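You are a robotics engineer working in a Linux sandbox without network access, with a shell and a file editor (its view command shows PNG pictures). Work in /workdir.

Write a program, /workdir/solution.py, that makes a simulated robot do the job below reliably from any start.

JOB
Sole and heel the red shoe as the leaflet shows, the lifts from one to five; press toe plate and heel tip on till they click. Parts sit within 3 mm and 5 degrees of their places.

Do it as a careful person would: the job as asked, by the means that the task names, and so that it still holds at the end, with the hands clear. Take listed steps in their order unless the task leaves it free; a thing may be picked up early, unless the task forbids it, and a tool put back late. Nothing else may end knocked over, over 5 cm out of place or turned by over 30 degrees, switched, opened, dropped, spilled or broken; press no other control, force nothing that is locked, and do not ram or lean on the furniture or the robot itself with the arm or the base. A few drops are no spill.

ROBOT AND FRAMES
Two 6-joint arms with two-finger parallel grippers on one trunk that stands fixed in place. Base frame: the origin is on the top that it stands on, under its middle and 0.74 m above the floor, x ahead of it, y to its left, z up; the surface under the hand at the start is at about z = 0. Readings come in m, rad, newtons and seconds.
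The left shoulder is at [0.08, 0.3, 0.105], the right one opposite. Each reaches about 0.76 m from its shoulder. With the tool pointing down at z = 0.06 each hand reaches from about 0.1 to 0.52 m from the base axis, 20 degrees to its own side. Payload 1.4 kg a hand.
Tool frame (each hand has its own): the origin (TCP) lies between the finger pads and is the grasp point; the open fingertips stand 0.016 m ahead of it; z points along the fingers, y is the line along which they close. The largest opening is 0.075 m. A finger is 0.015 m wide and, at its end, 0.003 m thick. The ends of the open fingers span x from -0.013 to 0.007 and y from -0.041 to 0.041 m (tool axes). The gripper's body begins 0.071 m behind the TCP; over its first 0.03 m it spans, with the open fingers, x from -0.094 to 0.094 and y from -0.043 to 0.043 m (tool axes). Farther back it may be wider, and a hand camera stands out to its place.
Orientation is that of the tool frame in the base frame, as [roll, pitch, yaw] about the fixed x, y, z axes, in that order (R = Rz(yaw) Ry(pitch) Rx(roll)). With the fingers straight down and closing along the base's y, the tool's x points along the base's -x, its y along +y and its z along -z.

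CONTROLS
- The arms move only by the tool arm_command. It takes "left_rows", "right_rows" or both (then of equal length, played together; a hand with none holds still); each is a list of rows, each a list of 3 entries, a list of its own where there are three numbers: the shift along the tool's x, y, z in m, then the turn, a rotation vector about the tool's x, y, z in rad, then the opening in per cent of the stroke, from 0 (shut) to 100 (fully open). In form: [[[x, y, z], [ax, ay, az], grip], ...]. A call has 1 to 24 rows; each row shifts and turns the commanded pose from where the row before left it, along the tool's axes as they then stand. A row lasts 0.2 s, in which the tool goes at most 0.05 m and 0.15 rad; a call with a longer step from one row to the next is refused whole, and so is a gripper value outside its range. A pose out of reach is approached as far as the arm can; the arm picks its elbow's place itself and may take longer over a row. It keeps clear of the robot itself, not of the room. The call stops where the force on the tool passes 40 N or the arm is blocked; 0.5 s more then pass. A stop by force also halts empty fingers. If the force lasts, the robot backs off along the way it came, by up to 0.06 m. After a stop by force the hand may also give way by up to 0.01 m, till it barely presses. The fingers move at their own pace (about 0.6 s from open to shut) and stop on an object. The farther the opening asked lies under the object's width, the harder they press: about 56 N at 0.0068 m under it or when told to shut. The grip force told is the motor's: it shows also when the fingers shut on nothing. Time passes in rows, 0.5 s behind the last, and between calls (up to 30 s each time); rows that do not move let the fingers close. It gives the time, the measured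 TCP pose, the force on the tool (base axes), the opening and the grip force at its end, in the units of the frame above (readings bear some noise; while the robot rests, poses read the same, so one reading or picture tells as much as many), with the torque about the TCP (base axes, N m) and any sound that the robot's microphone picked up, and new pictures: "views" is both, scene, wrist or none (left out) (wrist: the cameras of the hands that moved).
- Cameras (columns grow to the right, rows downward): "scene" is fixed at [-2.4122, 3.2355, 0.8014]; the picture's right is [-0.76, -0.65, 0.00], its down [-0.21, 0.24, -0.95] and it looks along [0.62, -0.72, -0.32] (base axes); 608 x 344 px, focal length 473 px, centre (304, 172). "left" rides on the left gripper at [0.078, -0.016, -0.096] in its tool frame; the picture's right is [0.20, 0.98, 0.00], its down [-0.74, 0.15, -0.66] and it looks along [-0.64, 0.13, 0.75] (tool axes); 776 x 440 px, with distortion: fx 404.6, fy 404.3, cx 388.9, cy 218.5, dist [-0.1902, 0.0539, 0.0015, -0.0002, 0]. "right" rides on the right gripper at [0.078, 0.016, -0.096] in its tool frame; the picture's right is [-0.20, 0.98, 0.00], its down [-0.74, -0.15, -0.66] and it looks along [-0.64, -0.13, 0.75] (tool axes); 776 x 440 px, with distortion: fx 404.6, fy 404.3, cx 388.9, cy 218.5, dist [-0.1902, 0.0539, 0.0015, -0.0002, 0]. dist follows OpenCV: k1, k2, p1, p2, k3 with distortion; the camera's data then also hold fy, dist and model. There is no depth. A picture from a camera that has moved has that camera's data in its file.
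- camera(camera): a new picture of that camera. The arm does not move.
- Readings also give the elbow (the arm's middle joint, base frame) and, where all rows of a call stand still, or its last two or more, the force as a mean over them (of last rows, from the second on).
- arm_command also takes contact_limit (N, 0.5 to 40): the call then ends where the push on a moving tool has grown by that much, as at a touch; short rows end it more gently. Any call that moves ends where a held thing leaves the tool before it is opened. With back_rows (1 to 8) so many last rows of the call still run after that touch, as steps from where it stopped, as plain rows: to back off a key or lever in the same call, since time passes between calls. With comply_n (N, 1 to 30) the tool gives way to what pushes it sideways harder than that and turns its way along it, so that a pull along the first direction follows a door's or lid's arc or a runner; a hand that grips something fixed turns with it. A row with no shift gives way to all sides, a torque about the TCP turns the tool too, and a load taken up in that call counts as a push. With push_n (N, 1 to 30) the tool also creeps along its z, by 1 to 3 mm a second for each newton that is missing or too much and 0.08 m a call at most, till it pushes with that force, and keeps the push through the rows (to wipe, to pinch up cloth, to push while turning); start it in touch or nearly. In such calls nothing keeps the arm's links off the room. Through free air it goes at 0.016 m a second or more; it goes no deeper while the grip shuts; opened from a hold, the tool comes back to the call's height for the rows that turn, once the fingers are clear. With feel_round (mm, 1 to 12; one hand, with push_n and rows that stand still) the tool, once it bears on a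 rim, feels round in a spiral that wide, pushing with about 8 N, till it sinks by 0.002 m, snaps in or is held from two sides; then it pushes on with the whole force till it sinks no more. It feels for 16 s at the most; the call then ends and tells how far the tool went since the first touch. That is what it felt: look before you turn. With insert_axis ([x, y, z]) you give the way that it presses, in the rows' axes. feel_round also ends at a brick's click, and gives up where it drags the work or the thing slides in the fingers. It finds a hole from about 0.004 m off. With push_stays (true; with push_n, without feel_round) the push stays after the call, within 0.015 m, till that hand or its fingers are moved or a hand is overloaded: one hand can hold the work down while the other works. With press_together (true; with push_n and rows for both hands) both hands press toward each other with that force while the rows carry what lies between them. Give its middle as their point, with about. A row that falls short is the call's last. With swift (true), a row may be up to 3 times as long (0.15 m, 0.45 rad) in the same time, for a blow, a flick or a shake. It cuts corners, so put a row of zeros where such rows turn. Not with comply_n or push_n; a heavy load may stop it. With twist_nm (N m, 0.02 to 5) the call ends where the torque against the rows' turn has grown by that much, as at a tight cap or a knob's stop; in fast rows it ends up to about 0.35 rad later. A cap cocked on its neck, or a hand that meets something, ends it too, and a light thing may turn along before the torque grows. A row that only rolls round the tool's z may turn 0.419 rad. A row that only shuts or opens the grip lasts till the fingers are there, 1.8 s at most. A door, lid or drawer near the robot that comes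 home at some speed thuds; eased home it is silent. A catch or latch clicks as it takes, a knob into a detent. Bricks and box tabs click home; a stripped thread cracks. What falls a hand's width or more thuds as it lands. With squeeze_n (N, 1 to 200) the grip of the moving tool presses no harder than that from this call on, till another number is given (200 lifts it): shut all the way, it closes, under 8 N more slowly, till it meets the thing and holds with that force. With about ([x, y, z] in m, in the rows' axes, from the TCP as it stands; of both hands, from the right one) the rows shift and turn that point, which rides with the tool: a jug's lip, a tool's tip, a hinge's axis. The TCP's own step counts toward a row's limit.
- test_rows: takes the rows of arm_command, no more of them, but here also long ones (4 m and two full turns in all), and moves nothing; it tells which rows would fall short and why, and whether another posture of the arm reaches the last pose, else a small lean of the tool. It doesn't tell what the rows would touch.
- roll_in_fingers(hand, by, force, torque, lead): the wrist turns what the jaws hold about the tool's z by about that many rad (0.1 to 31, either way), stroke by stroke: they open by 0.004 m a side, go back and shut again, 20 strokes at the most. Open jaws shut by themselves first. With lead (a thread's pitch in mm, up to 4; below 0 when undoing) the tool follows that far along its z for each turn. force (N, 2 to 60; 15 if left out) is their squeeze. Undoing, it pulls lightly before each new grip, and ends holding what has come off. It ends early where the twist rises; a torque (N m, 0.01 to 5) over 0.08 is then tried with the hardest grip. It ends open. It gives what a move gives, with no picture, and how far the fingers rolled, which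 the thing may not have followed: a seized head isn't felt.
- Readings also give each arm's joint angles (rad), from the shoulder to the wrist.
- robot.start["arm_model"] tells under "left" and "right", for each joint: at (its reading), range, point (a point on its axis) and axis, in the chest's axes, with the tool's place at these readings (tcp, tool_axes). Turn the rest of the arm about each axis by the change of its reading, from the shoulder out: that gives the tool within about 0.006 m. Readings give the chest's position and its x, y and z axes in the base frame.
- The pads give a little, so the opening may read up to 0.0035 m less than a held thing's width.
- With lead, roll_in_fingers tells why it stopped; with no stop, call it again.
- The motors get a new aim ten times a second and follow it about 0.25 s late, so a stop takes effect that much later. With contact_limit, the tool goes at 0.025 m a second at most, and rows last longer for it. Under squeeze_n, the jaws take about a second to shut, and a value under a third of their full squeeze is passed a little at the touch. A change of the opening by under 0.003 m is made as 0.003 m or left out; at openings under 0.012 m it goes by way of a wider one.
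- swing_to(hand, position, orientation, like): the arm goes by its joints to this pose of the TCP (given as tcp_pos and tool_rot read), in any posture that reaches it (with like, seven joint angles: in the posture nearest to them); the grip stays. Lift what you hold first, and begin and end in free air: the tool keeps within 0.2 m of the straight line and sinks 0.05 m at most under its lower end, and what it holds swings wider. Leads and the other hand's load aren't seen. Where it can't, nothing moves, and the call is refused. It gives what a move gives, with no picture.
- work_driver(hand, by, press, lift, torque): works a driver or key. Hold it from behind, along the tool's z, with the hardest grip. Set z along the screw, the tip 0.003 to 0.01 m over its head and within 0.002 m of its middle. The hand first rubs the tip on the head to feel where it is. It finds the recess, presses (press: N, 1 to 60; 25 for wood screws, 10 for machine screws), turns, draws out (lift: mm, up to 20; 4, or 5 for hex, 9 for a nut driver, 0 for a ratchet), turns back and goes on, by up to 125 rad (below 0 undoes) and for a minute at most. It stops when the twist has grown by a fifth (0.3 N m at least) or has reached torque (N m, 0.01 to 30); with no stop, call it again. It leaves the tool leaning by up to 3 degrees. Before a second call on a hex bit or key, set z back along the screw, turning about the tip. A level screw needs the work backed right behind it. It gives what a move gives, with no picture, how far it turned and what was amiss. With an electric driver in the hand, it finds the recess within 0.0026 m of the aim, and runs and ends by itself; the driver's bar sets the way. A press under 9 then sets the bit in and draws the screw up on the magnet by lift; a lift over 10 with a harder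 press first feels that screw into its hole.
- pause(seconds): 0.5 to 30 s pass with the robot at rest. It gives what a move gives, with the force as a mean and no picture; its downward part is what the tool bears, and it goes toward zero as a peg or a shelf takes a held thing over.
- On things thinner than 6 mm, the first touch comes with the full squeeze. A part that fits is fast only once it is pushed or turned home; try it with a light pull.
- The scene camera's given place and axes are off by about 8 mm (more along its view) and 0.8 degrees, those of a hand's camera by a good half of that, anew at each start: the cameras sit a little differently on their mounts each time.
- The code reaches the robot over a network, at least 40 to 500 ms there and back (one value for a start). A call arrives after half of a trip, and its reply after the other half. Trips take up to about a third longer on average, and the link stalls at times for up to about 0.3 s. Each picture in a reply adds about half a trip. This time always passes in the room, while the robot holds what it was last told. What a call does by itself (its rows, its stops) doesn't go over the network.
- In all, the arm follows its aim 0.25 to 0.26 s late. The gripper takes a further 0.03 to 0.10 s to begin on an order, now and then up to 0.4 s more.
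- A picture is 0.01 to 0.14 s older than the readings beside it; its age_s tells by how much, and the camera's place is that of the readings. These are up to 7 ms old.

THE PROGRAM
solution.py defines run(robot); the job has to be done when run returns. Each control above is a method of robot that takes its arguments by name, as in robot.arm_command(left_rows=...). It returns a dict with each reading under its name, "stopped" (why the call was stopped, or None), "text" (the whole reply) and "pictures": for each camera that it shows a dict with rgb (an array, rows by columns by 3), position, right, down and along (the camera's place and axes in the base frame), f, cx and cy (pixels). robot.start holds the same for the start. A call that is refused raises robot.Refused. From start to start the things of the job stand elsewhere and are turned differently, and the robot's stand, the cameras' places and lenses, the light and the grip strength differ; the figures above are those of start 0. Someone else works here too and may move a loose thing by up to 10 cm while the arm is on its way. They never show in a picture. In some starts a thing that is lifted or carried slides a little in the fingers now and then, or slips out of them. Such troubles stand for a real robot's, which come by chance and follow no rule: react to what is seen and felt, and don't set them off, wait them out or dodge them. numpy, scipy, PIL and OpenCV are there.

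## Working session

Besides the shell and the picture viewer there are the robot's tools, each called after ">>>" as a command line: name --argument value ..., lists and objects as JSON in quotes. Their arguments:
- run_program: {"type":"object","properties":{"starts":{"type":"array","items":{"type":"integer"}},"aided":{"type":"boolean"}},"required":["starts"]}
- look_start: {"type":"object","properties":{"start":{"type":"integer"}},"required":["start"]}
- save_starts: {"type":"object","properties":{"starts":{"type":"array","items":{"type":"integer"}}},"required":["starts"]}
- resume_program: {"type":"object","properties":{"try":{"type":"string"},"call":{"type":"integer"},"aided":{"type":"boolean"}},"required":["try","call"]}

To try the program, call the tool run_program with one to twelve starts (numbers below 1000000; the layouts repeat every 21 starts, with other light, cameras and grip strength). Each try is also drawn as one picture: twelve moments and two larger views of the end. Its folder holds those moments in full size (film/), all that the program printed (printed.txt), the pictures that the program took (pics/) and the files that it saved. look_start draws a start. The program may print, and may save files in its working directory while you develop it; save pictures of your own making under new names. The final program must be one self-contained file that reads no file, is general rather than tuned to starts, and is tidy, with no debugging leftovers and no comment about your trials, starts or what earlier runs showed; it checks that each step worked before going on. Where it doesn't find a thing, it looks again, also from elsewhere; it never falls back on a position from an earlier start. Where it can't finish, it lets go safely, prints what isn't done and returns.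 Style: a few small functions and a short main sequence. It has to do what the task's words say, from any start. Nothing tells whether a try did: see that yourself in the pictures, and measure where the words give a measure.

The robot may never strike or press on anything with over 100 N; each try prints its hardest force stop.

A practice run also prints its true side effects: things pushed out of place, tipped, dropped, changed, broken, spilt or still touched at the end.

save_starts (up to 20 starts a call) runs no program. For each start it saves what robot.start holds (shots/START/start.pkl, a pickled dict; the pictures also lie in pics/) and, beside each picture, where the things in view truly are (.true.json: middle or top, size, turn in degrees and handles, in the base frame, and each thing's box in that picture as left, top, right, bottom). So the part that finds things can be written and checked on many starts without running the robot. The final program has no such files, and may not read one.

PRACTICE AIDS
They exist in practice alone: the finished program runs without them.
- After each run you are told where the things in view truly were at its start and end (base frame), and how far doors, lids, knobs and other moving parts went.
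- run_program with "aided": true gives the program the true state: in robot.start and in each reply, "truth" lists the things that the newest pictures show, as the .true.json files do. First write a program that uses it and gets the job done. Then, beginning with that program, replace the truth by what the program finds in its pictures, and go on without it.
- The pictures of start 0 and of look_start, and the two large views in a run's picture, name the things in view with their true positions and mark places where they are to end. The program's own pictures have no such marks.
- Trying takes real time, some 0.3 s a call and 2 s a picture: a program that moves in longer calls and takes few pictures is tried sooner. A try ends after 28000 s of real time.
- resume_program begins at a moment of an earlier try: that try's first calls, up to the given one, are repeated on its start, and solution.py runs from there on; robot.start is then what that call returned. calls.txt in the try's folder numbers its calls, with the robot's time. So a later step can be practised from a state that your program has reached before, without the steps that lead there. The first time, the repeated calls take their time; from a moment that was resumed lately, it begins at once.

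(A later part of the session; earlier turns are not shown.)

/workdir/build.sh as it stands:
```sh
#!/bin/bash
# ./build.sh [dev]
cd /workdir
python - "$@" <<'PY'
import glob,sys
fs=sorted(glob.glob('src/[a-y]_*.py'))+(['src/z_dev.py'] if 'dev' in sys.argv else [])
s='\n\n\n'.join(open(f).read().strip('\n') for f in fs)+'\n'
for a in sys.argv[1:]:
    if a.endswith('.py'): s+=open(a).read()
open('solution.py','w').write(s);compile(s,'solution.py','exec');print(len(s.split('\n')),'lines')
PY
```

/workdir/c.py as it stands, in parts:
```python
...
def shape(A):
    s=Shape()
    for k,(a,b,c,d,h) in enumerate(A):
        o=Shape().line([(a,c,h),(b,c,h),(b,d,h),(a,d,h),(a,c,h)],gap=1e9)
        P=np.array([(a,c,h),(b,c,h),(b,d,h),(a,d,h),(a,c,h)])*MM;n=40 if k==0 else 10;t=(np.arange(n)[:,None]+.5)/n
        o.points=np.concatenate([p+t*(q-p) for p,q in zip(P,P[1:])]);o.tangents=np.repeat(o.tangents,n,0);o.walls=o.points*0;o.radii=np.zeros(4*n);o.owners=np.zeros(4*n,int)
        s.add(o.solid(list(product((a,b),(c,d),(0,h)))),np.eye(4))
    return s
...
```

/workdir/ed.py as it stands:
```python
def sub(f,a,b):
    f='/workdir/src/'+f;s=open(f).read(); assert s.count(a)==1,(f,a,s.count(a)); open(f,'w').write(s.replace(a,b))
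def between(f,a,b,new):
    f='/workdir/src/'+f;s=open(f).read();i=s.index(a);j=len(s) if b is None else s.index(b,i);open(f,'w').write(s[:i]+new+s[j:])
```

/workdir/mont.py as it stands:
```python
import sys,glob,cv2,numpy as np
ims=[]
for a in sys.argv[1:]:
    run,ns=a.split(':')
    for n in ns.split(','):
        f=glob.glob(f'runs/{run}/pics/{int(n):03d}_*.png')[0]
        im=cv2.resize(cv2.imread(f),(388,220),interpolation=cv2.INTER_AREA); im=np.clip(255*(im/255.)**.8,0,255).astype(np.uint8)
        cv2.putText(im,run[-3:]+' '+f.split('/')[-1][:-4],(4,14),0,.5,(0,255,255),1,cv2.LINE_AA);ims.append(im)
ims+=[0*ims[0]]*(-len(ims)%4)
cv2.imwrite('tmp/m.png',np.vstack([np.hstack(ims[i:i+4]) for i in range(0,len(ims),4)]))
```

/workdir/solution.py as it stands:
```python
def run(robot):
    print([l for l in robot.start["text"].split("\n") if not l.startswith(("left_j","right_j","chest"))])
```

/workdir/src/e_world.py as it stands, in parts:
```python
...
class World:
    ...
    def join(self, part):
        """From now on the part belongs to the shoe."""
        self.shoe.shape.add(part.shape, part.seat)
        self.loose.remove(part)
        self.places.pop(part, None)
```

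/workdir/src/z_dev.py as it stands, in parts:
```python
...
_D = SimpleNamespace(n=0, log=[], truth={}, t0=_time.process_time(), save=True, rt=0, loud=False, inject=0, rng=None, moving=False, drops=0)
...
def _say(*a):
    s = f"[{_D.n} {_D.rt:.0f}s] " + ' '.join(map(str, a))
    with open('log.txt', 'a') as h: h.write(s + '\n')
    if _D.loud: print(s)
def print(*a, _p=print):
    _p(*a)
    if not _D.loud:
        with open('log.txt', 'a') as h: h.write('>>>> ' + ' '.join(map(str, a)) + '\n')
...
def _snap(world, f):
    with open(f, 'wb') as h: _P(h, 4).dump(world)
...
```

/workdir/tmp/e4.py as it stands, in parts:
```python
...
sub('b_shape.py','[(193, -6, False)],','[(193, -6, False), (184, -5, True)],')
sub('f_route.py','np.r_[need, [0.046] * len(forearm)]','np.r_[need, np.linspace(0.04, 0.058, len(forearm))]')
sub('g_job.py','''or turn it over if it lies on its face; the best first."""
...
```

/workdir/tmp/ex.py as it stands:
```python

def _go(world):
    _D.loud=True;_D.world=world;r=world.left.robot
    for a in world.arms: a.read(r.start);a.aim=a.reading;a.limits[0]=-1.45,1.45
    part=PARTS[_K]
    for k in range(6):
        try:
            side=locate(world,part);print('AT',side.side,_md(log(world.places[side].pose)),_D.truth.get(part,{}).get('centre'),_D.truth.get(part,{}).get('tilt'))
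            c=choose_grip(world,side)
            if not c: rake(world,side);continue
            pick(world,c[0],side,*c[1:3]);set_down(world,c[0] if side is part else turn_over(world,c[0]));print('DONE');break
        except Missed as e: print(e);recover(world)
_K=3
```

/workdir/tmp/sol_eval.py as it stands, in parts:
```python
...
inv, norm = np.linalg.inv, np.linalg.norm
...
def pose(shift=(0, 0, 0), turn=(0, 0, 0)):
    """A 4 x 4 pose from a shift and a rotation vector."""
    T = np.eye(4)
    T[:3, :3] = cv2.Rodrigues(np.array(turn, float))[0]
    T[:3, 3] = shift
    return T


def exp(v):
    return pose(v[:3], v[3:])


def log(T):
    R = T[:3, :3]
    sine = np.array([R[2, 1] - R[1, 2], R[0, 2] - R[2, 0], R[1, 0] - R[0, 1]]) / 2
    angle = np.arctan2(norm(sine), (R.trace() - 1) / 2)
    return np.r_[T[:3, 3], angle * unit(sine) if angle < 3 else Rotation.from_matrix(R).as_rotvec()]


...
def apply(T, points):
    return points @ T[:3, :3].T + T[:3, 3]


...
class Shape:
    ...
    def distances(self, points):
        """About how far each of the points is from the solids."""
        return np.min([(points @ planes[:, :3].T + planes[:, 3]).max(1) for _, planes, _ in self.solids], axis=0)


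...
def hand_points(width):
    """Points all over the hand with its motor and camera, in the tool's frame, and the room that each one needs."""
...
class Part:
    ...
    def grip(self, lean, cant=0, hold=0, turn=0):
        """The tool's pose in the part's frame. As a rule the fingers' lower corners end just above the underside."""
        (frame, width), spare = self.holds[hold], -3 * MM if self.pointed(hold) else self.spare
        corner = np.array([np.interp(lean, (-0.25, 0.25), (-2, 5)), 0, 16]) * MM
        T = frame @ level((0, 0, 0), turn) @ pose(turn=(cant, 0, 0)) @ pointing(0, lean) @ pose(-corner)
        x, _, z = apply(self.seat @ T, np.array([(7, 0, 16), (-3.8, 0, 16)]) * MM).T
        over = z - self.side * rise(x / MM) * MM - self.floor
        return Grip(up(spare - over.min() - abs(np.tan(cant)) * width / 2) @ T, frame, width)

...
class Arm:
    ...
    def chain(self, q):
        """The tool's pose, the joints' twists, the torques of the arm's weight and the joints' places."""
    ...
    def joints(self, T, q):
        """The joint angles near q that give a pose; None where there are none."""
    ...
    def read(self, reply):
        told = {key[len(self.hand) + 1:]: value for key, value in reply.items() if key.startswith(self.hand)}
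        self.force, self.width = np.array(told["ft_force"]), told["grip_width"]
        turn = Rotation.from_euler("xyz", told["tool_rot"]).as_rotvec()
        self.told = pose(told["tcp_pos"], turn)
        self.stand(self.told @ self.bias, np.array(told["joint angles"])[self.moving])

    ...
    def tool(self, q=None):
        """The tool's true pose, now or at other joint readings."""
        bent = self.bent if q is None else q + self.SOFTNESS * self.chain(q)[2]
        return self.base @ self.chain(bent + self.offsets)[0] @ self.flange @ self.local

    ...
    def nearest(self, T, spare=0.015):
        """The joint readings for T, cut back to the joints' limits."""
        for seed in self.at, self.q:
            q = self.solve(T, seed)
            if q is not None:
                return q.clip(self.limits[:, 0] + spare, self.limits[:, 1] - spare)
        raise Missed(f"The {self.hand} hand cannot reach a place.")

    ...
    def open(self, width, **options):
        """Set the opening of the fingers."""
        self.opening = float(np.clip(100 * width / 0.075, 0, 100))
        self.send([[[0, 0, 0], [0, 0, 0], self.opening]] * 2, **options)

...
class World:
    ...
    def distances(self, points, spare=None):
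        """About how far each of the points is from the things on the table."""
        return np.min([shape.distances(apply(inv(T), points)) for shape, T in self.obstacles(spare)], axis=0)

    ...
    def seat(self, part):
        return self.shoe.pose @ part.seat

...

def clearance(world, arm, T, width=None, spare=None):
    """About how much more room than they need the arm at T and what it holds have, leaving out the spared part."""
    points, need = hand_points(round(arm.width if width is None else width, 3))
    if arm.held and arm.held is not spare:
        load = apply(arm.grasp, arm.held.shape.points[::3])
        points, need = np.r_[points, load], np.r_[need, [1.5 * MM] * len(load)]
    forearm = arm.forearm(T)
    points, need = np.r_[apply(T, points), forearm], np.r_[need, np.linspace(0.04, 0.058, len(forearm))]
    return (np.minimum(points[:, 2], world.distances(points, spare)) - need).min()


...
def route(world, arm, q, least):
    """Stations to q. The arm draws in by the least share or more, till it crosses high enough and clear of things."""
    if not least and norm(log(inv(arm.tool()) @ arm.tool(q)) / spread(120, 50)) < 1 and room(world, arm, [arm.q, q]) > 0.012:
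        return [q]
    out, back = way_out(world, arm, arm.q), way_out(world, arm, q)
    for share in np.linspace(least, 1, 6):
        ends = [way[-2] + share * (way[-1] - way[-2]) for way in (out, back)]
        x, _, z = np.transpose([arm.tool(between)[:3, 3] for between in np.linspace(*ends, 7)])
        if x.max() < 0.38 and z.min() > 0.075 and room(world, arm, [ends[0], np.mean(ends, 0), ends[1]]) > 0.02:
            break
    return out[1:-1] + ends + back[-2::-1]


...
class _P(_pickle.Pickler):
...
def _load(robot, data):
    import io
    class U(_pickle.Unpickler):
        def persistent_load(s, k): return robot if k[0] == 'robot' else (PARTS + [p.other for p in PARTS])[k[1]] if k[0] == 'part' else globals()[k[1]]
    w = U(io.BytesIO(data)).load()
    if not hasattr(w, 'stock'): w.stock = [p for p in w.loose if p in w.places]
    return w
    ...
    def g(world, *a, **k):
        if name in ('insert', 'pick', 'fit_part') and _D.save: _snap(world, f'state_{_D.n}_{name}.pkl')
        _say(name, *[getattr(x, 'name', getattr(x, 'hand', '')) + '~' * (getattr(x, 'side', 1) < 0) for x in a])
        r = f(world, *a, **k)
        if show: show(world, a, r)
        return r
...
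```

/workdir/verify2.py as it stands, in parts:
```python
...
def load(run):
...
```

>>> resume_program --try "061_start136" --call 190

```text
start 136: the program ran to its end; ended at 259 s after 0 calls; force stops 1, the hardest at 48 N; side effects: shoe toe plate is still touched; picture: runs/063_start136/film.png
truly, at the start (base frame, m): cork filler middle [0.223, 0.303, 0.022], turned -89.0 degrees; leather sole middle [0.33, 0.358, 0.04], turned -89.0 degrees; heel lift middle [0.237, -0.202, 0.023], turned -98.0 degrees; heel lift middle [0.165, -0.1, 0.023], turned -98.0 degrees; heel lift middle [0.333, -0.123, 0.023], turned -98.0 degrees; heel lift middle [0.152, -0.193, 0.023], turned -98.0 degrees; heel lift middle [0.249, -0.113, 0.023], turned -98.0 degrees; toe plate middle [0.223, 0.243, 0.022], turned -89.0 degrees; rubber heel tip middle [0.321, -0.216, 0.023], turned -98.0 degrees; parts board middle [0.271, 0.358, 0.027], turned -89.0 degrees; leaflet middle [0.563, 0.151, 0.133], turned -89.0 degrees; parts board middle [0.242, -0.161, 0.01], turned -98.0 degrees
truly, at the end (base frame, m): leather sole middle [0.289, 0.115, 0.139], turned -90.0 degrees; heel lift middle [0.237, -0.202, 0.023], turned -98.0 degrees; heel lift middle [0.165, -0.1, 0.023], turned -98.0 degrees; heel lift middle [0.333, -0.123, 0.023], turned -98.0 degrees; heel lift middle [0.152, -0.193, 0.023], turned -98.0 degrees; heel lift middle [0.249, -0.113, 0.023], turned -98.0 degrees; toe plate middle [0.154, 0.109, 0.073], turned -106.0 degrees; rubber heel tip middle [0.321, -0.216, 0.023], turned -98.0 degrees; parts board middle [0.242, -0.161, 0.01], turned -98.0 degrees; parts board middle [0.271, 0.358, 0.027], turned -89.0 degrees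; leaflet middle [0.563, 0.151, 0.133], turned -89.0 degrees
['time: 258.8', 'left_tcp_pos: [0.1592, 0.124, 0.0846]', 'left_tool_rot: [3.11, -0.286, -1.789]', 'left_ft_force: [0.8, -1.9, 1.5]', 'left_wrist_torque: [0.07, 0.01, 0.06]', 'left_grip_width: 0.0526', 'left_finger_force: 57.4', 'left_elbow: [-0.0242, 0.361, 0.338]', 'right_tcp_pos: [0.2625, -0.2982, 0.2155]', 'right_tool_rot: [-3.138, 0.323, -3.138]', 'right_ft_force: [-0.8, 0.0, 0.1]', 'right_wrist_torque: [-0.01, -0.03, 0.0]', 'right_grip_width: 0.0749', 'right_finger_force: 0.1', 'right_elbow: [-0.0029, -0.301, 0.3559]', "left joints allow a turn about the tool's z of: [4.363, 0.0]", 'head pan, tilt: [0.436, 1.072]', 'stops so far: 1, the hardest at 48 N']
```

```bash
cd /workdir; python - <<'E'
import glob
for run in ['061_start136']:
    L=[l.split() for l in open(f'runs/{run}/calls.txt')]
    cams=[i for i,l in enumerate(L) if l[3]=='camera']
    fs=sorted([int(f.split('/')[-1].split('_')[0]) for f in glob.glob(f'runs/{run}/pics/*.png') if '/000_' not in f])
    m=dict(zip(cams,fs))
    print(' '.join(f"{L[i][0]}:{float(L[i][1])-float(L[i-1][1]):.1f}{L[i][3][0]}{m.get(i,'')}" for i in range(1,200)))
E
```

```text
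2:0.1c2 3:2.7a 4:0.2c5 5:2.4a 6:0.2c7 7:1.8a 8:0.2c9 9:2.0a 10:0.1c12 11:2.8a 12:0.2c14 13:3.6a 14:0.2c17 15:2.8a 16:0.2c19 17:4.3a 18:0.2c22 19:3.6a 20:4.3a 21:0.1c26 22:2.0a 23:0.2c28 24:3.2a 25:0.1c31 26:4.0a 27:1.5a 28:0.2c35 29:3.1a 30:0.2c37 31:3.0a 32:2.5a 33:0.1c41 34:4.0a 35:0.1c44 36:0.5t 37:1.1a 38:2.0a 39:0.2c48 40:2.2a 41:0.2c51 42:1.6a 43:1.1a 44:0.2c54 45:1.1a 46:0.2c56 47:1.4a 48:1.3a 49:0.2c60 50:4.9a 51:0.1c63 52:1.5a 53:0.2c65 54:1.2a 55:0.2c67 56:1.8a 57:0.1c69 58:2.9a 59:0.1c72 60:1.3a 61:0.2c74 62:1.2a 63:0.2c77 64:1.6a 65:0.2c79 66:1.6a 67:1.3a 68:1.5a 69:0.1c84 70:5.4a 71:0.1c87 72:0.8t 73:0.1t 74:1.1a 75:2.7a 76:0.2c92 77:2.1a 78:0.1c95 79:1.5a 80:1.0a 81:0.2c98 82:1.1a 83:0.1c100 84:2.0a 85:1.3a 86:0.3c104 87:0.9t 88:1.1t 89:6.5a 90:0.9a 91:0.2c110 92:1.9a 93:2.0a 94:1.1a 95:1.3a 96:1.2a 97:0.2c117 98:5.6a 99:0.2c120 100:0.6t 101:1.1a 102:5.0a 103:0.2c124 104:2.2a 105:0.1c127 106:1.5a 107:1.1a 108:0.1c130 109:1.2a 110:0.1c132 111:2.0a 112:1.3a 113:0.2c135 114:6.6a 115:1.2a 116:0.1c139 117:1.4a 118:0.2c141 119:1.2a 120:0.2c143 121:1.2a 122:0.1c145 123:1.3a 124:0.2c147 125:1.6a 126:0.1c150 127:1.6a 128:1.3a 129:1.3a 130:0.2c154 131:4.8a 132:0.2c157 133:0.5t 134:1.0a 135:3.0a 136:0.1c161 137:1.9a 138:0.2c163 139:1.5a 140:1.1a 141:0.2c167 142:1.1a 143:0.1c169 144:1.5a 145:1.2a 146:0.2c172 147:4.8a 148:5.8a 149:0.2c176 150:1.8a 151:0.2c178 152:1.2a 153:0.1c180 154:1.2a 155:0.3c182 156:1.2a 157:0.2c184 158:1.5a 159:0.2c186 160:2.3a 161:0.2c188 162:1.2a 163:0.2c191 164:1.9a 165:0.1c193 166:1.7a 167:1.2a 168:1.3a 169:0.2c197 170:5.7a 171:0.2c200 172:2.3t 173:1.1a 174:6.0a 175:0.1c204 176:2.2a 177:0.2c206 178:1.5a 179:1.0a 180:0.2c210 181:1.1a 182:0.2c212 183:2.0a 184:1.2a 185:0.1c215 186:0.8t 187:0.2t 188:0.2t 189:2.5t 190:8.2a 191:1.1a 192:0.2c223 193:1.7a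 194:1.9a 195:1.2a 196:1.4a 197:1.2a 198:0.2c229 199:8.1a 200:1.3a
```

>>> resume_program --try "061_start136" --call 147

```text
start 136: the program ran to its end; ended at 198 s after 0 calls; force stops 1, the hardest at 48 N; side effects: shoe sole is still touched; picture: runs/064_start136/film.png
truly, at the start (base frame, m): cork filler middle [0.223, 0.303, 0.022], turned -89.0 degrees; leather sole middle [0.33, 0.358, 0.04], turned -89.0 degrees; heel lift middle [0.237, -0.202, 0.023], turned -98.0 degrees; heel lift middle [0.165, -0.1, 0.023], turned -98.0 degrees; heel lift middle [0.333, -0.123, 0.023], turned -98.0 degrees; heel lift middle [0.152, -0.193, 0.023], turned -98.0 degrees; heel lift middle [0.249, -0.113, 0.023], turned -98.0 degrees; toe plate middle [0.223, 0.243, 0.022], turned -89.0 degrees; rubber heel tip middle [0.321, -0.216, 0.023], turned -98.0 degrees; parts board middle [0.271, 0.358, 0.027], turned -89.0 degrees; leaflet middle [0.563, 0.151, 0.133], turned -89.0 degrees; parts board middle [0.242, -0.161, 0.01], turned -98.0 degrees
truly, at the end (base frame, m): shank middle [0.291, 0.138, 0.134], turned -90.0 degrees; cork filler middle [0.29, 0.052, 0.151], turned -90.0 degrees; leather sole middle [0.283, 0.311, 0.21], turned -85.0 degrees; heel lift middle [0.237, -0.202, 0.023], turned -98.0 degrees; heel lift middle [0.165, -0.1, 0.023], turned -98.0 degrees; heel lift middle [0.333, -0.123, 0.023], turned -98.0 degrees; heel lift middle [0.152, -0.193, 0.023], turned -98.0 degrees; heel lift middle [0.249, -0.113, 0.023], turned -98.0 degrees; toe plate middle [0.223, 0.243, 0.022], turned -89.0 degrees; rubber heel tip middle [0.321, -0.216, 0.023], turned -98.0 degrees; parts board middle [0.271,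 0.358, 0.027], turned -89.0 degrees; parts board middle [0.242, -0.161, 0.01], turned -98.0 degrees; leaflet middle [0.563, 0.151, 0.133], turned -89.0 degrees
['time: 197.6', 'left_tcp_pos: [0.284, 0.333, 0.2328]', 'left_tool_rot: [-2.84, 0.506, -1.466]', 'left_ft_force: [-1.5, 1.3, -1.7]', 'left_wrist_torque: [0.09, 0.08, -0.02]', 'left_grip_width: 0.0534', 'left_finger_force: 57.4', 'left_elbow: [-0.0072, 0.304, 0.354]', 'right_tcp_pos: [0.2625, -0.2979, 0.2155]', 'right_tool_rot: [-3.138, 0.323, -3.137]', 'right_ft_force: [-0.6, -0.1, 0.3]', 'right_wrist_torque: [-0.01, -0.03, 0.0]', 'right_grip_width: 0.0749', 'right_finger_force: 0.1', 'right_elbow: [-0.0029, -0.301, 0.3559]', "left joints allow a turn about the tool's z of: [2.967, -0.349]", 'head pan, tilt: [0.436, 1.072]', 'stops so far: 1, the hardest at 48 N', 'stopped in row 15 (left hand): the force on the tool passed its limit at 48 N (the readings are from after the stop); the commanded pose is now the measured one']
```

View /workdir/runs/064_start136/film.png

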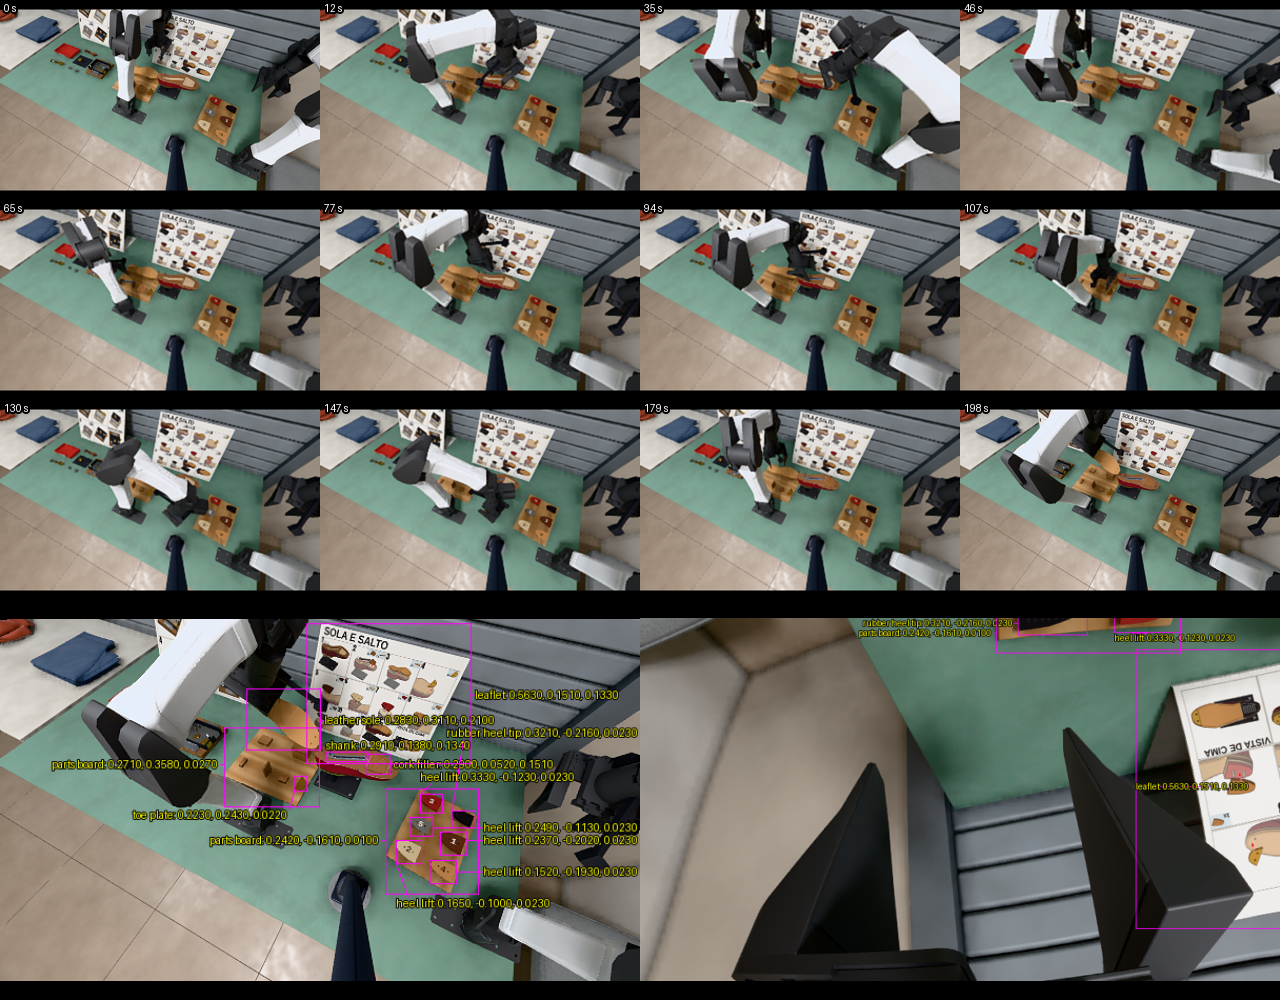

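```bash
cd /workdir; cp solution_v3.py solution.py; python mont.py 061_start136:154,157,161,169,172,176,178,197; ls runs/061_start136/film runs/064_start136/film
```

```text
runs/061_start136/film:
00_0s.png
01_40s.png
02_65s.png
03_100s.png
04_147s.png
05_215s.png
06_276s.png
07_383s.png
08_528s.png
09_685s.png
10_762s.png
11_854s.png

runs/064_start136/film:
00_0s.png
01_12s.png
02_35s.png
03_46s.png
04_65s.png
05_77s.png
06_94s.png
07_107s.png
08_130s.png
09_147s.png
10_179s.png
11_198s.png
```

View /workdir/tmp/m.png

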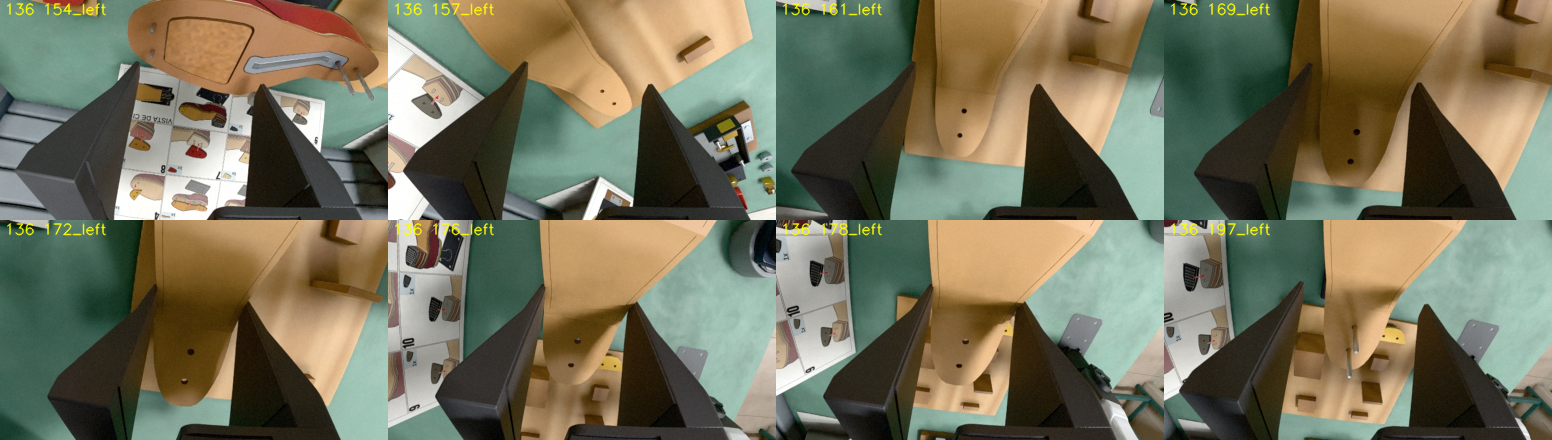

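```bash
cd /workdir; grep -n -B4 -A6 'passed its limit\|force on the tool' runs/059_start115/log.txt | cut -c1-230 | head -40; ls runs/059_start115/state_1[3-6]*; grep -l 'force on the tool' runs/*/log.txt; cat ex19.py; cat resm.sh
```

```text
68-[91 117s] set_down left
69-[91 117s] choose_berth left
70-[93 117s]   berth [160. 100.   0.  -0.   0. 160.]
71-[96 127s]   look l lift3:0.84/0.8/1.2 loc [0. 0. 0.] F [-0.2 -1.   1.7] 
72:[98 130s]    !! stopped in row 5 (left hand): the force on the tool changed by as much as w []
73-[98 130s] let_go left
74-[102 134s]   look l lift3:0.91/0.8/0.6 corkf:0.94/0.9/1.2 loc [-0. -0. -0.] F [ 1.2 -0.6 -1.3] 
75-[102 134s]    advance -> False
76-[102 134s] advance cork filler
77-[102 134s] confirm cork filler
78-[104 141s]   look l shoe:0.70/0.7/0.3 lift4:0.86/0.7/0.4 lift5:0.86/0.7/0.2 sole:0.84/0.7/0.3 toepl:0.83/0.8/1.2 corkf:0.94/0.9/1.2 loc [ 0.3 -0.3  0.3] F [ 0.9 -3.6  1.6] 
--
113-[149 194s]   look l sole:0.87/0.8/0.6 loc [ 0.  -0.4 -0.2] F [ 0.5 -0.2  1.1] 
114-[152 196s]   held 0.86/0.5 moved [-0.1  0.1 -0.   0.  -0.  -0.4] w 0.0532
115-[152 196s]   look l  loc [0. 0. 0.] F [-2.3 -1.8 -2.2] 
116-[152 196s] insert sole
117:[153 201s]    !! stopped in row 15 (left hand): the force on the tool passed its limit at 50 []
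118-[155 208s]     check 0.64/0.6 True [  3.4   0.9  -3.5   0.2 -14.8  -0.7]
119-[155 208s]   held 0.64/0.6 moved [  3.5   0.8  -3.5   0.2 -14.7  -0.3] w 0.0536
120-[155 208s]   look l toepl:0.73/0.7/0.7 loc [-0.1 -0.  -0.1] F [0.2 0.7 0.3]  seat [ 16.5   5.6  65.6   1.3 -18.3  -0.4] T[ 8.   4.  77.8] yaw -1 tilt 21
121-[157 210s]     check 0.87/0.5 True [-0.9 -0.6  1.6 -0.1 -2.1 -0.6]
122-[157 210s]   held 0.86/0.5 moved [-0.9 -0.6  1.6 -0.1 -2.1 -0.6] w 0.0536
123-[157 210s]   look l  loc [0. 0. 0.] F [-2.9  1.2 -2.8]  seat [ 1.9 -0.6 48.   0.2 -3.1 -1.4] T[ 0.  -1.  49.8] yaw -1 tilt 3
--
300-[394 582s] choose_berth right
301-[395 582s]   berth [180.  100.    5.8   0.    0.   80. ]
302-[398 600s]   held 0.87/1.2 moved [ 0.1 -0.1  0.1  0.   0.2 -0.3] w 0.0526
303-[398 600s]   look r  loc [0. 0. 0.] F [-1.2 -7.1 -1.2] 
304:[400 603s]    !! stopped in row 5 (right hand): the force on the tool changed by as much as  []
305-[400 603s] let_go right
306-[404 607s]   look r toepl:0.85/0.7/1.3 loc [-0.  0. -0.] F [ 0.6  3.4 -0.1] 
307-[404 607s]    advance -> False
308-[404 607s] advance toe plate
309-[404 607s] confirm toe plate
310-[407 618s]   look l shoe:0.75/0.7/0.3 lift2:0.93/0.8/0.6 lift3:0.85/0.7/1.0 lift4:0.89/0.8/1.2 toepl:0.84/0.8/1.2 loc [0.  0.2 0.3] F [-0.2 -1.   0.9] 
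--
320-[421 632s] set_down left
321-[421 632s] choose_berth left
322-[423 632s]   berth [180. 180.   0.  -0.   0. 140.]
323-[425 645s]   look l shoe:0.73/0.7/0.3 loc [0.2 0.1 0.5] F [ 0.9 -2.9  0.8] 
runs/059_start115/state_134_fit_part.pkl
runs/059_start115/state_137_pick.pkl
runs/059_start115/state_152_insert.pkl
runs/016_start2/log.txt
runs/016_start3/log.txt
runs/019_start14/log.txt
runs/019_start2/log.txt
runs/020_start1/log.txt
runs/020_start13/log.txt
runs/020_start6/log.txt
runs/020_start7/log.txt
runs/020_start8/log.txt
runs/022_start1/log.txt
runs/022_start25/log.txt
runs/022_start26/log.txt
runs/022_start30/log.txt
runs/022_start31/log.txt
runs/022_start7/log.txt
runs/023_start26/log.txt
runs/024_start26/log.txt
runs/025_start26/log.txt
runs/026_start26/log.txt
runs/027_start30/log.txt
runs/028_start25/log.txt
runs/029_start32/log.txt
runs/029_start36/log.txt
runs/029_start37/log.txt
runs/029_start38/log.txt
runs/030_start39/log.txt
runs/030_start40/log.txt
runs/030_start53/log.txt
runs/030_start58/log.txt
runs/032_start32/log.txt
runs/033_start32/log.txt
runs/036_start37/log.txt
runs/038_start63/log.txt
runs/038_start64/log.txt
runs/038_start65/log.txt
runs/038_start66/log.txt
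runs/038_start67/log.txt
runs/038_start68/log.txt
runs/038_start69/log.txt
runs/038_start70/log.txt
runs/039_start64/log.txt
runs/039_start65/log.txt
runs/039_start67/log.txt
runs/039_start70/log.txt
runs/040_start71/log.txt
runs/040_start72/log.txt
runs/040_start73/log.txt
runs/040_start74/log.txt
runs/040_start75/log.txt
runs/040_start76/log.txt
runs/040_start77/log.txt
runs/040_start78/log.txt
runs/043_start73/log.txt
runs/044_start68/log.txt
runs/046_start70/log.txt
runs/047_start88/log.txt
runs/047_start89/log.txt
runs/047_start90/log.txt
runs/047_start91/log.txt
runs/047_start92/log.txt
runs/047_start93/log.txt
runs/047_start94/log.txt
runs/047_start95/log.txt
runs/049_start94/log.txt
runs/050_start94/log.txt
runs/051_start68/log.txt
runs/053_start100/log.txt
runs/053_start101/log.txt
runs/053_start96/log.txt
runs/053_start97/log.txt
runs/053_start98/log.txt
runs/053_start99/log.txt
runs/055_start99/log.txt
runs/056_start102/log.txt
runs/056_start103/log.txt
runs/056_start105/log.txt
runs/056_start106/log.txt
runs/056_start107/log.txt
runs/056_start108/log.txt
runs/057_start105/log.txt
runs/059_start109/log.txt
runs/059_start110/log.txt
runs/059_start111/log.txt
runs/059_start113/log.txt
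runs/059_start114/log.txt
runs/059_start115/log.txt
runs/059_start116/log.txt

def _go(world):
    _D.loud=False;_D.save=True;_D.world=world;r=world.left.robot
    for a in world.arms: a.read(r.start);a.aim=a.reading;a.limits[0]=-1.45,1.45
    part=PARTS[_K]
    recover(world)
    try: fit_part(world,part);print('DONE',_terr(part) if part in _D.truth else '')
    except Failed as e: print('FAILED',e)
#!/bin/bash
# ./resm.sh ex.py RUN:CALL:STATEFILE:K ... : one dev build for several resumes, told apart by the robot's time
cd /workdir
python - "$@" <<'PY'
import sys,base64,zlib
out={}
for a in sys.argv[2:]:
    run,call,state,k=a.split(':')
    t=float(open(f'runs/{run}/calls.txt').read().split('\n')[int(call)-1].split()[1])
    out[t]=(base64.b64encode(zlib.compress(open(f'runs/{run}/state_{state}.pkl','rb').read())).decode(),int(k))
open('tmp/_state.py','w').write(f'''
import base64 as _b, zlib as _z
_STATES={out!r}
def _run(robot):
    global _K
    d,_K=_STATES[min(_STATES,key=lambda t:abs(t-robot.start['time']))]
    _go(_load(robot, _z.decompress(_b.b64decode(d))))
''')
PY
./build.sh dev tmp/_state.py $1
```

```bash
cd /workdir; ./build.sh dev >/dev/null; cp solution.py tmp/sol_eval.py; cp solution_v3.py solution.py; cat > tmp/p115.py <<'E'
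import runpy,numpy as np,pickle,sys
G=runpy.run_path('tmp/sol_eval.py'); g=G['run'].__globals__; globals().update(G); g['_D'].save=False; g['_say']=lambda *a:0
import builtins; print=builtins.print
np.set_printoptions(precision=3,suppress=True,linewidth=200)
run,n=sys.argv[1],int(sys.argv[2])
L=pickle.load(open(f'runs/{run}/log.pkl','rb'))
w=_load(None,open(f'runs/{run}/state_{n}_insert.pkl','rb').read()); arm=w.left
print('limits',arm.limits.T, 'shoe',log(w.shoe.pose))
name,kw,r=L[n+1]; rows=kw['left_rows']; print(len(rows),[l for l in r['text'].split('\n') if 'stop' in l or 'back' in l or 'hard' in l], r['left_joint angles'], r['left_tcp_pos'],r['left_ft_force'],r['time']-L[n][2]['time'])
T=arm.chain(arm.q)[0]; q=arm.q
for k,row in enumerate(rows):
    T=T@exp(np.r_[row[0],row[1]]); q=arm.joints(T,q); A=arm.tool(q); P=apply(A@arm.grasp,arm.held.shape.points); H=apply(A,hand_points(round(arm.width,3))[0])
    print(k+1,q,A[:3,3],'load gap',round(w.distances(P).min(),3),'toe',P[arm.held.shape.points[:,0].argmax()],'hand gap',round(w.distances(H).min(),3),'maxx',H[:,0].max().round(3))
E
python tmp/p115.py 059_start115 152
```

```text
limits [[-1.45  -1.536  0.035 -1.536  0.035 -2.059]
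 [ 1.45   2.059  3.054  1.536  3.107  2.059]] shoe [ 0.291  0.209  0.121  0.001  0.002 -1.56 ]Traceback (most recent call last):
  File "/workdir/tmp/p115.py", line 9, in <module>
    name,kw,r=L[n+1]; rows=kw['left_rows']; print(len(rows),[l for l in r['text'].split('\n') if 'stop' in l or 'back' in l or 'hard' in l], r['left_joint angles'], r['left_tcp_pos'],r['left_ft_force'],r['time']-L[n][2]['time'])
                                                                                                                                                                                                                    ~~~~~~~^^^^^^^^
KeyError: 'time'
```

```bash
cd /workdir; sed -i "s/,r\['time'\]-L\[n\]\[2\]\['time'\])/)/" tmp/p115.py; python tmp/p115.py 059_start115 152
```

```text
limits [[-1.45  -1.536  0.035 -1.536  0.035 -2.059]
 [ 1.45   2.059  3.054  1.536  3.107  2.059]] shoe [ 0.291  0.209  0.121  0.001  0.002 -1.56 ]
19 ['stops so far: 1, the hardest at 50 N', 'stopped in row 15 (left hand): the force on the tool passed its limit at 50 N (the readings are from after the stop); the commanded pose is now the measured one'] [0.047, -0.325, 0.0, 1.689, 1.492, 2.098, 1.552] [0.2919, 0.3348, 0.2339] [-0.4, -0.3, -0.1]
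1 [-0.648  0.315  1.714  1.313  1.25   0.936] [0.327 0.405 0.089] load gap 0.025 toe [0.318 0.251 0.088] hand gap 0.048 maxx 0.378
2 [-0.648  0.209  1.714  1.332  1.304  0.936] [0.319 0.409 0.114] load gap 0.027 toe [0.309 0.256 0.099] hand gap 0.052 maxx 0.368
3 [-0.648  0.103  1.714  1.352  1.357  0.936] [0.308 0.412 0.138] load gap 0.031 toe [0.3   0.261 0.108] hand gap 0.062 maxx 0.357
4 [-0.648 -0.003  1.714  1.371  1.41   0.936] [0.296 0.413 0.162] load gap 0.034 toe [0.289 0.265 0.118] hand gap 0.085 maxx 0.342
5 [-0.648 -0.108  1.714  1.39   1.464  0.936] [0.281 0.413 0.185] load gap 0.04 toe [0.278 0.27  0.127] hand gap 0.1 maxx 0.325
6 [-0.648 -0.214  1.714  1.41   1.517  0.936] [0.265 0.412 0.206] load gap 0.046 toe [0.266 0.275 0.135] hand gap 0.102 maxx 0.306
7 [-0.648 -0.32   1.714  1.429  1.571  0.936] [0.247 0.41  0.226] load gap 0.053 toe [0.253 0.28  0.143] hand gap 0.102 maxx 0.285
8 [-0.535 -0.32   1.714  1.429  1.571  1.056] [0.264 0.387 0.227] load gap 0.027 toe [0.271 0.254 0.148] hand gap 0.109 maxx 0.3
9 [-0.422 -0.32   1.714  1.429  1.571  1.177] [0.277 0.362 0.229] load gap 0.016 toe [0.287 0.227 0.155] hand gap 0.119 maxx 0.312
10 [-0.309 -0.32   1.714  1.429  1.571  1.298] [0.288 0.335 0.231] load gap 0.003 toe [0.299 0.198 0.161] hand gap 0.101 maxx 0.322
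11 [-0.196 -0.32   1.714  1.429  1.571  1.418] [0.296 0.308 0.232] load gap 0.003 toe [0.308 0.168 0.169] hand gap 0.087 maxx 0.329
12 [-0.083 -0.32   1.714  1.429  1.571  1.539] [0.301 0.28  0.234] load gap 0.016 toe [0.313 0.138 0.176] hand gap 0.063 maxx 0.334
13 [ 0.029 -0.32   1.714  1.429  1.571  1.66 ] [0.302 0.252 0.236] load gap 0.022 toe [0.315 0.108 0.183] hand gap 0.051 maxx 0.335
14 [ 0.142 -0.32   1.714  1.429  1.571  1.781] [0.3   0.224 0.238] load gap 0.021 toe [0.313 0.078 0.191] hand gap 0.053 maxx 0.333
15 [ 0.142 -0.281  1.728  1.432  1.479  1.781] [0.299 0.209 0.228] load gap 0.021 toe [0.306 0.059 0.192] hand gap 0.044 maxx 0.336
16 [ 0.142 -0.243  1.742  1.434  1.388  1.781] [0.298 0.195 0.219] load gap 0.024 toe [0.299 0.042 0.195] hand gap 0.037 maxx 0.339
17 [ 0.142 -0.204  1.756  1.437  1.296  1.781] [0.296 0.181 0.212] load gap 0.027 toe [0.293 0.027 0.2  ] hand gap 0.032 maxx 0.341
18 [ 0.142 -0.165  1.77   1.44   1.205  1.781] [0.295 0.168 0.206] load gap 0.022 toe [0.288 0.013 0.208] hand gap 0.029 maxx 0.343
19 [ 0.142 -0.126  1.784  1.443  1.114  1.781] [0.293 0.155 0.202] load gap 0.018 toe [0.286 0.002 0.216] hand gap 0.028 maxx 0.346
```

```bash
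cd /workdir; python - <<'E'
from ed import *
between('f_route.py','    for share in np.linspace(least, 1, 6):','        x, _, z =','''    for share, rear in [*product(np.linspace(least, 1, 6), [0]), (1, 0.12), (1, 0.24)]:
        ends = [way[-2] + share * (way[-1] - way[-2]) - (0, rear, 0, 0, 0, 0) for way in (out, back)]
''')
sub('f_route.py','''"""Stations to q. The arm draws in by the least share or more, till it crosses high enough and clear of things."""''','''"""Stations to q. The arm draws in by the least share or more, then rears, till it crosses high and clear of things."""''')
E
./build.sh dev >/dev/null; cp solution.py tmp/sol_new.py; cp solution_v3.py solution.py; cat > tmp/audit.py <<'E'
import runpy,numpy as np,pickle,sys,glob,re
def env(f):
    G=runpy.run_path(f); g=G['run'].__globals__; g['_D'].save=False; g['_say']=lambda *a:0; return g
E=[env('tmp/sol_eval.py'),env('tmp/sol_new.py')]
fs=sorted(glob.glob('runs/0[45]*/state_*_insert.pkl'))[int(sys.argv[1])::2]
for f in fs:
    out=[]
    for g in E:
        try: w=g['_load'](None,open(f,'rb').read())
        except Exception as e: break
        arm=w.left; p=arm.held; arm.limits[0]=-1.45,1.45
        q=arm.nearest(g['up'](p.entry+.018)@w.seat(p)@g['inv'](arm.grasp),.04)
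        st=[arm.q,*g['route'](w,arm,q,0)]; gaps=[]
        for a,b in zip(st,st[1:]):
            for t in np.linspace(0,1,21)[1:]:
                A=arm.tool(a+t*(b-a))
                if np.linalg.norm(A[:3,3]-arm.tool()[:3,3])>.03: gaps.append(g['clearance'](w,arm,A))
        out.append((round(1e3*min(gaps),1),round(min(s[1] for s in st),2)))
    if len(out)==2: print(f[5:-11],p.name.replace(' ',''),round(w.shoe.pose[0,3],2),*out[0],*out[1],flush=True)
E
(timeout 550 python tmp/audit.py 0 > tmp/a0.txt 2>&1 & timeout 550 python tmp/audit.py 1 > tmp/a1.txt 2>&1; wait); cat tmp/a0.txt tmp/a1.txt | wc -l; cat tmp/a0.txt tmp/a1.txt | awk '$4<9 || $6<9 || $5!=$7' | sort -k2,2 -k4,4n | head -90
```

```text
362
053_start97/state_704 lift3 0.33 8.5 -0.25 8.5 -0.25
040_start76/state_553 lift5 0.33 7.9 -0.25 7.9 -0.25
053_start97/state_168 shank 0.33 10.9 -0.32 11.2 -0.44
040_start73/state_161 sole 0.29 -1.6 -0.32 16.8 -0.56
047_start94/state_166 sole 0.29 -1.6 -0.32 16.8 -0.56
059_start115/state_152 sole 0.29 -1.3 -0.32 16.8 -0.56
047_start91/state_140 sole 0.29 8.7 -0.32 16.8 -0.44
053_start98/state_137 sole 0.34 14.4 -0.32 16.8 -0.44
040_start77/state_144 sole 0.34 14.8 -0.32 16.8 -0.44
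059_start116/state_131 sole 0.34 15.4 -0.32 16.8 -0.44
047_start95/state_135 sole 0.34 16.3 -0.32 16.8 -0.44
053_start96/state_171 sole 0.33 16.7 -0.39 16.8 -0.44
040_start74/state_122 sole 0.34 16.8 -0.32 16.8 -0.44
040_start78/state_150 sole 0.34 16.8 -0.32 16.8 -0.44
053_start100/state_158 sole 0.34 16.8 -0.32 16.8 -0.44
056_start105/state_267 sole 0.33 16.8 -0.32 16.8 -0.44
059_start111/state_378 sole 0.33 16.8 -0.32 16.8 -0.44
040_start73/state_237 toeplate 0.29 8.3 -0.59 8.3 -0.59
047_start90/state_190 toeplate 0.33 8.6 -0.55 8.6 -0.55
047_start94/state_384 toeplate 0.29 8.8 -0.32 10.0 -0.56
```

```bash
cd /workdir; cat > ex21.py <<'E'

_route = route
def route(world, arm, q, least):
    st = _route(world, arm, q, least); full = [arm.q, *st]; ends = arm.tool(), arm.tool(q); gaps = []
    for k, (a, b) in enumerate(zip(full, full[1:])):
        for t in np.linspace(0, 1, 11)[1:]:
            A = arm.tool(a + t * (b - a))
            if min(norm(A[:3, 3] - e[:3, 3]) for e in ends) > .025: gaps.append((clearance(world, arm, A), k, t, A[:3, 3]))
    if gaps:
        g = min(gaps, key=lambda g: g[0])
        if g[0] < .009:
            _say('  TIGHT', arm.hand, getattr(arm.held, 'name', None), round(g[0] * 1e3, 1), f'seg {g[1]}/{len(st)} t {g[2]:.1f}', (g[3] * 1e3).round(), 'ends', *[((e[:3, 3] * 1e3).round(), round(1e3 * clearance(world, arm, e))) for e in ends])
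            if g[0] < .004: _snap(world, f'tight_{_D.n}.pkl')
    return st
E
./build.sh dev ex21.py; rm -rf runs/05[69]_*/pics runs/05[5789]_*/o*.jpg
```

```text
1915 lines
```

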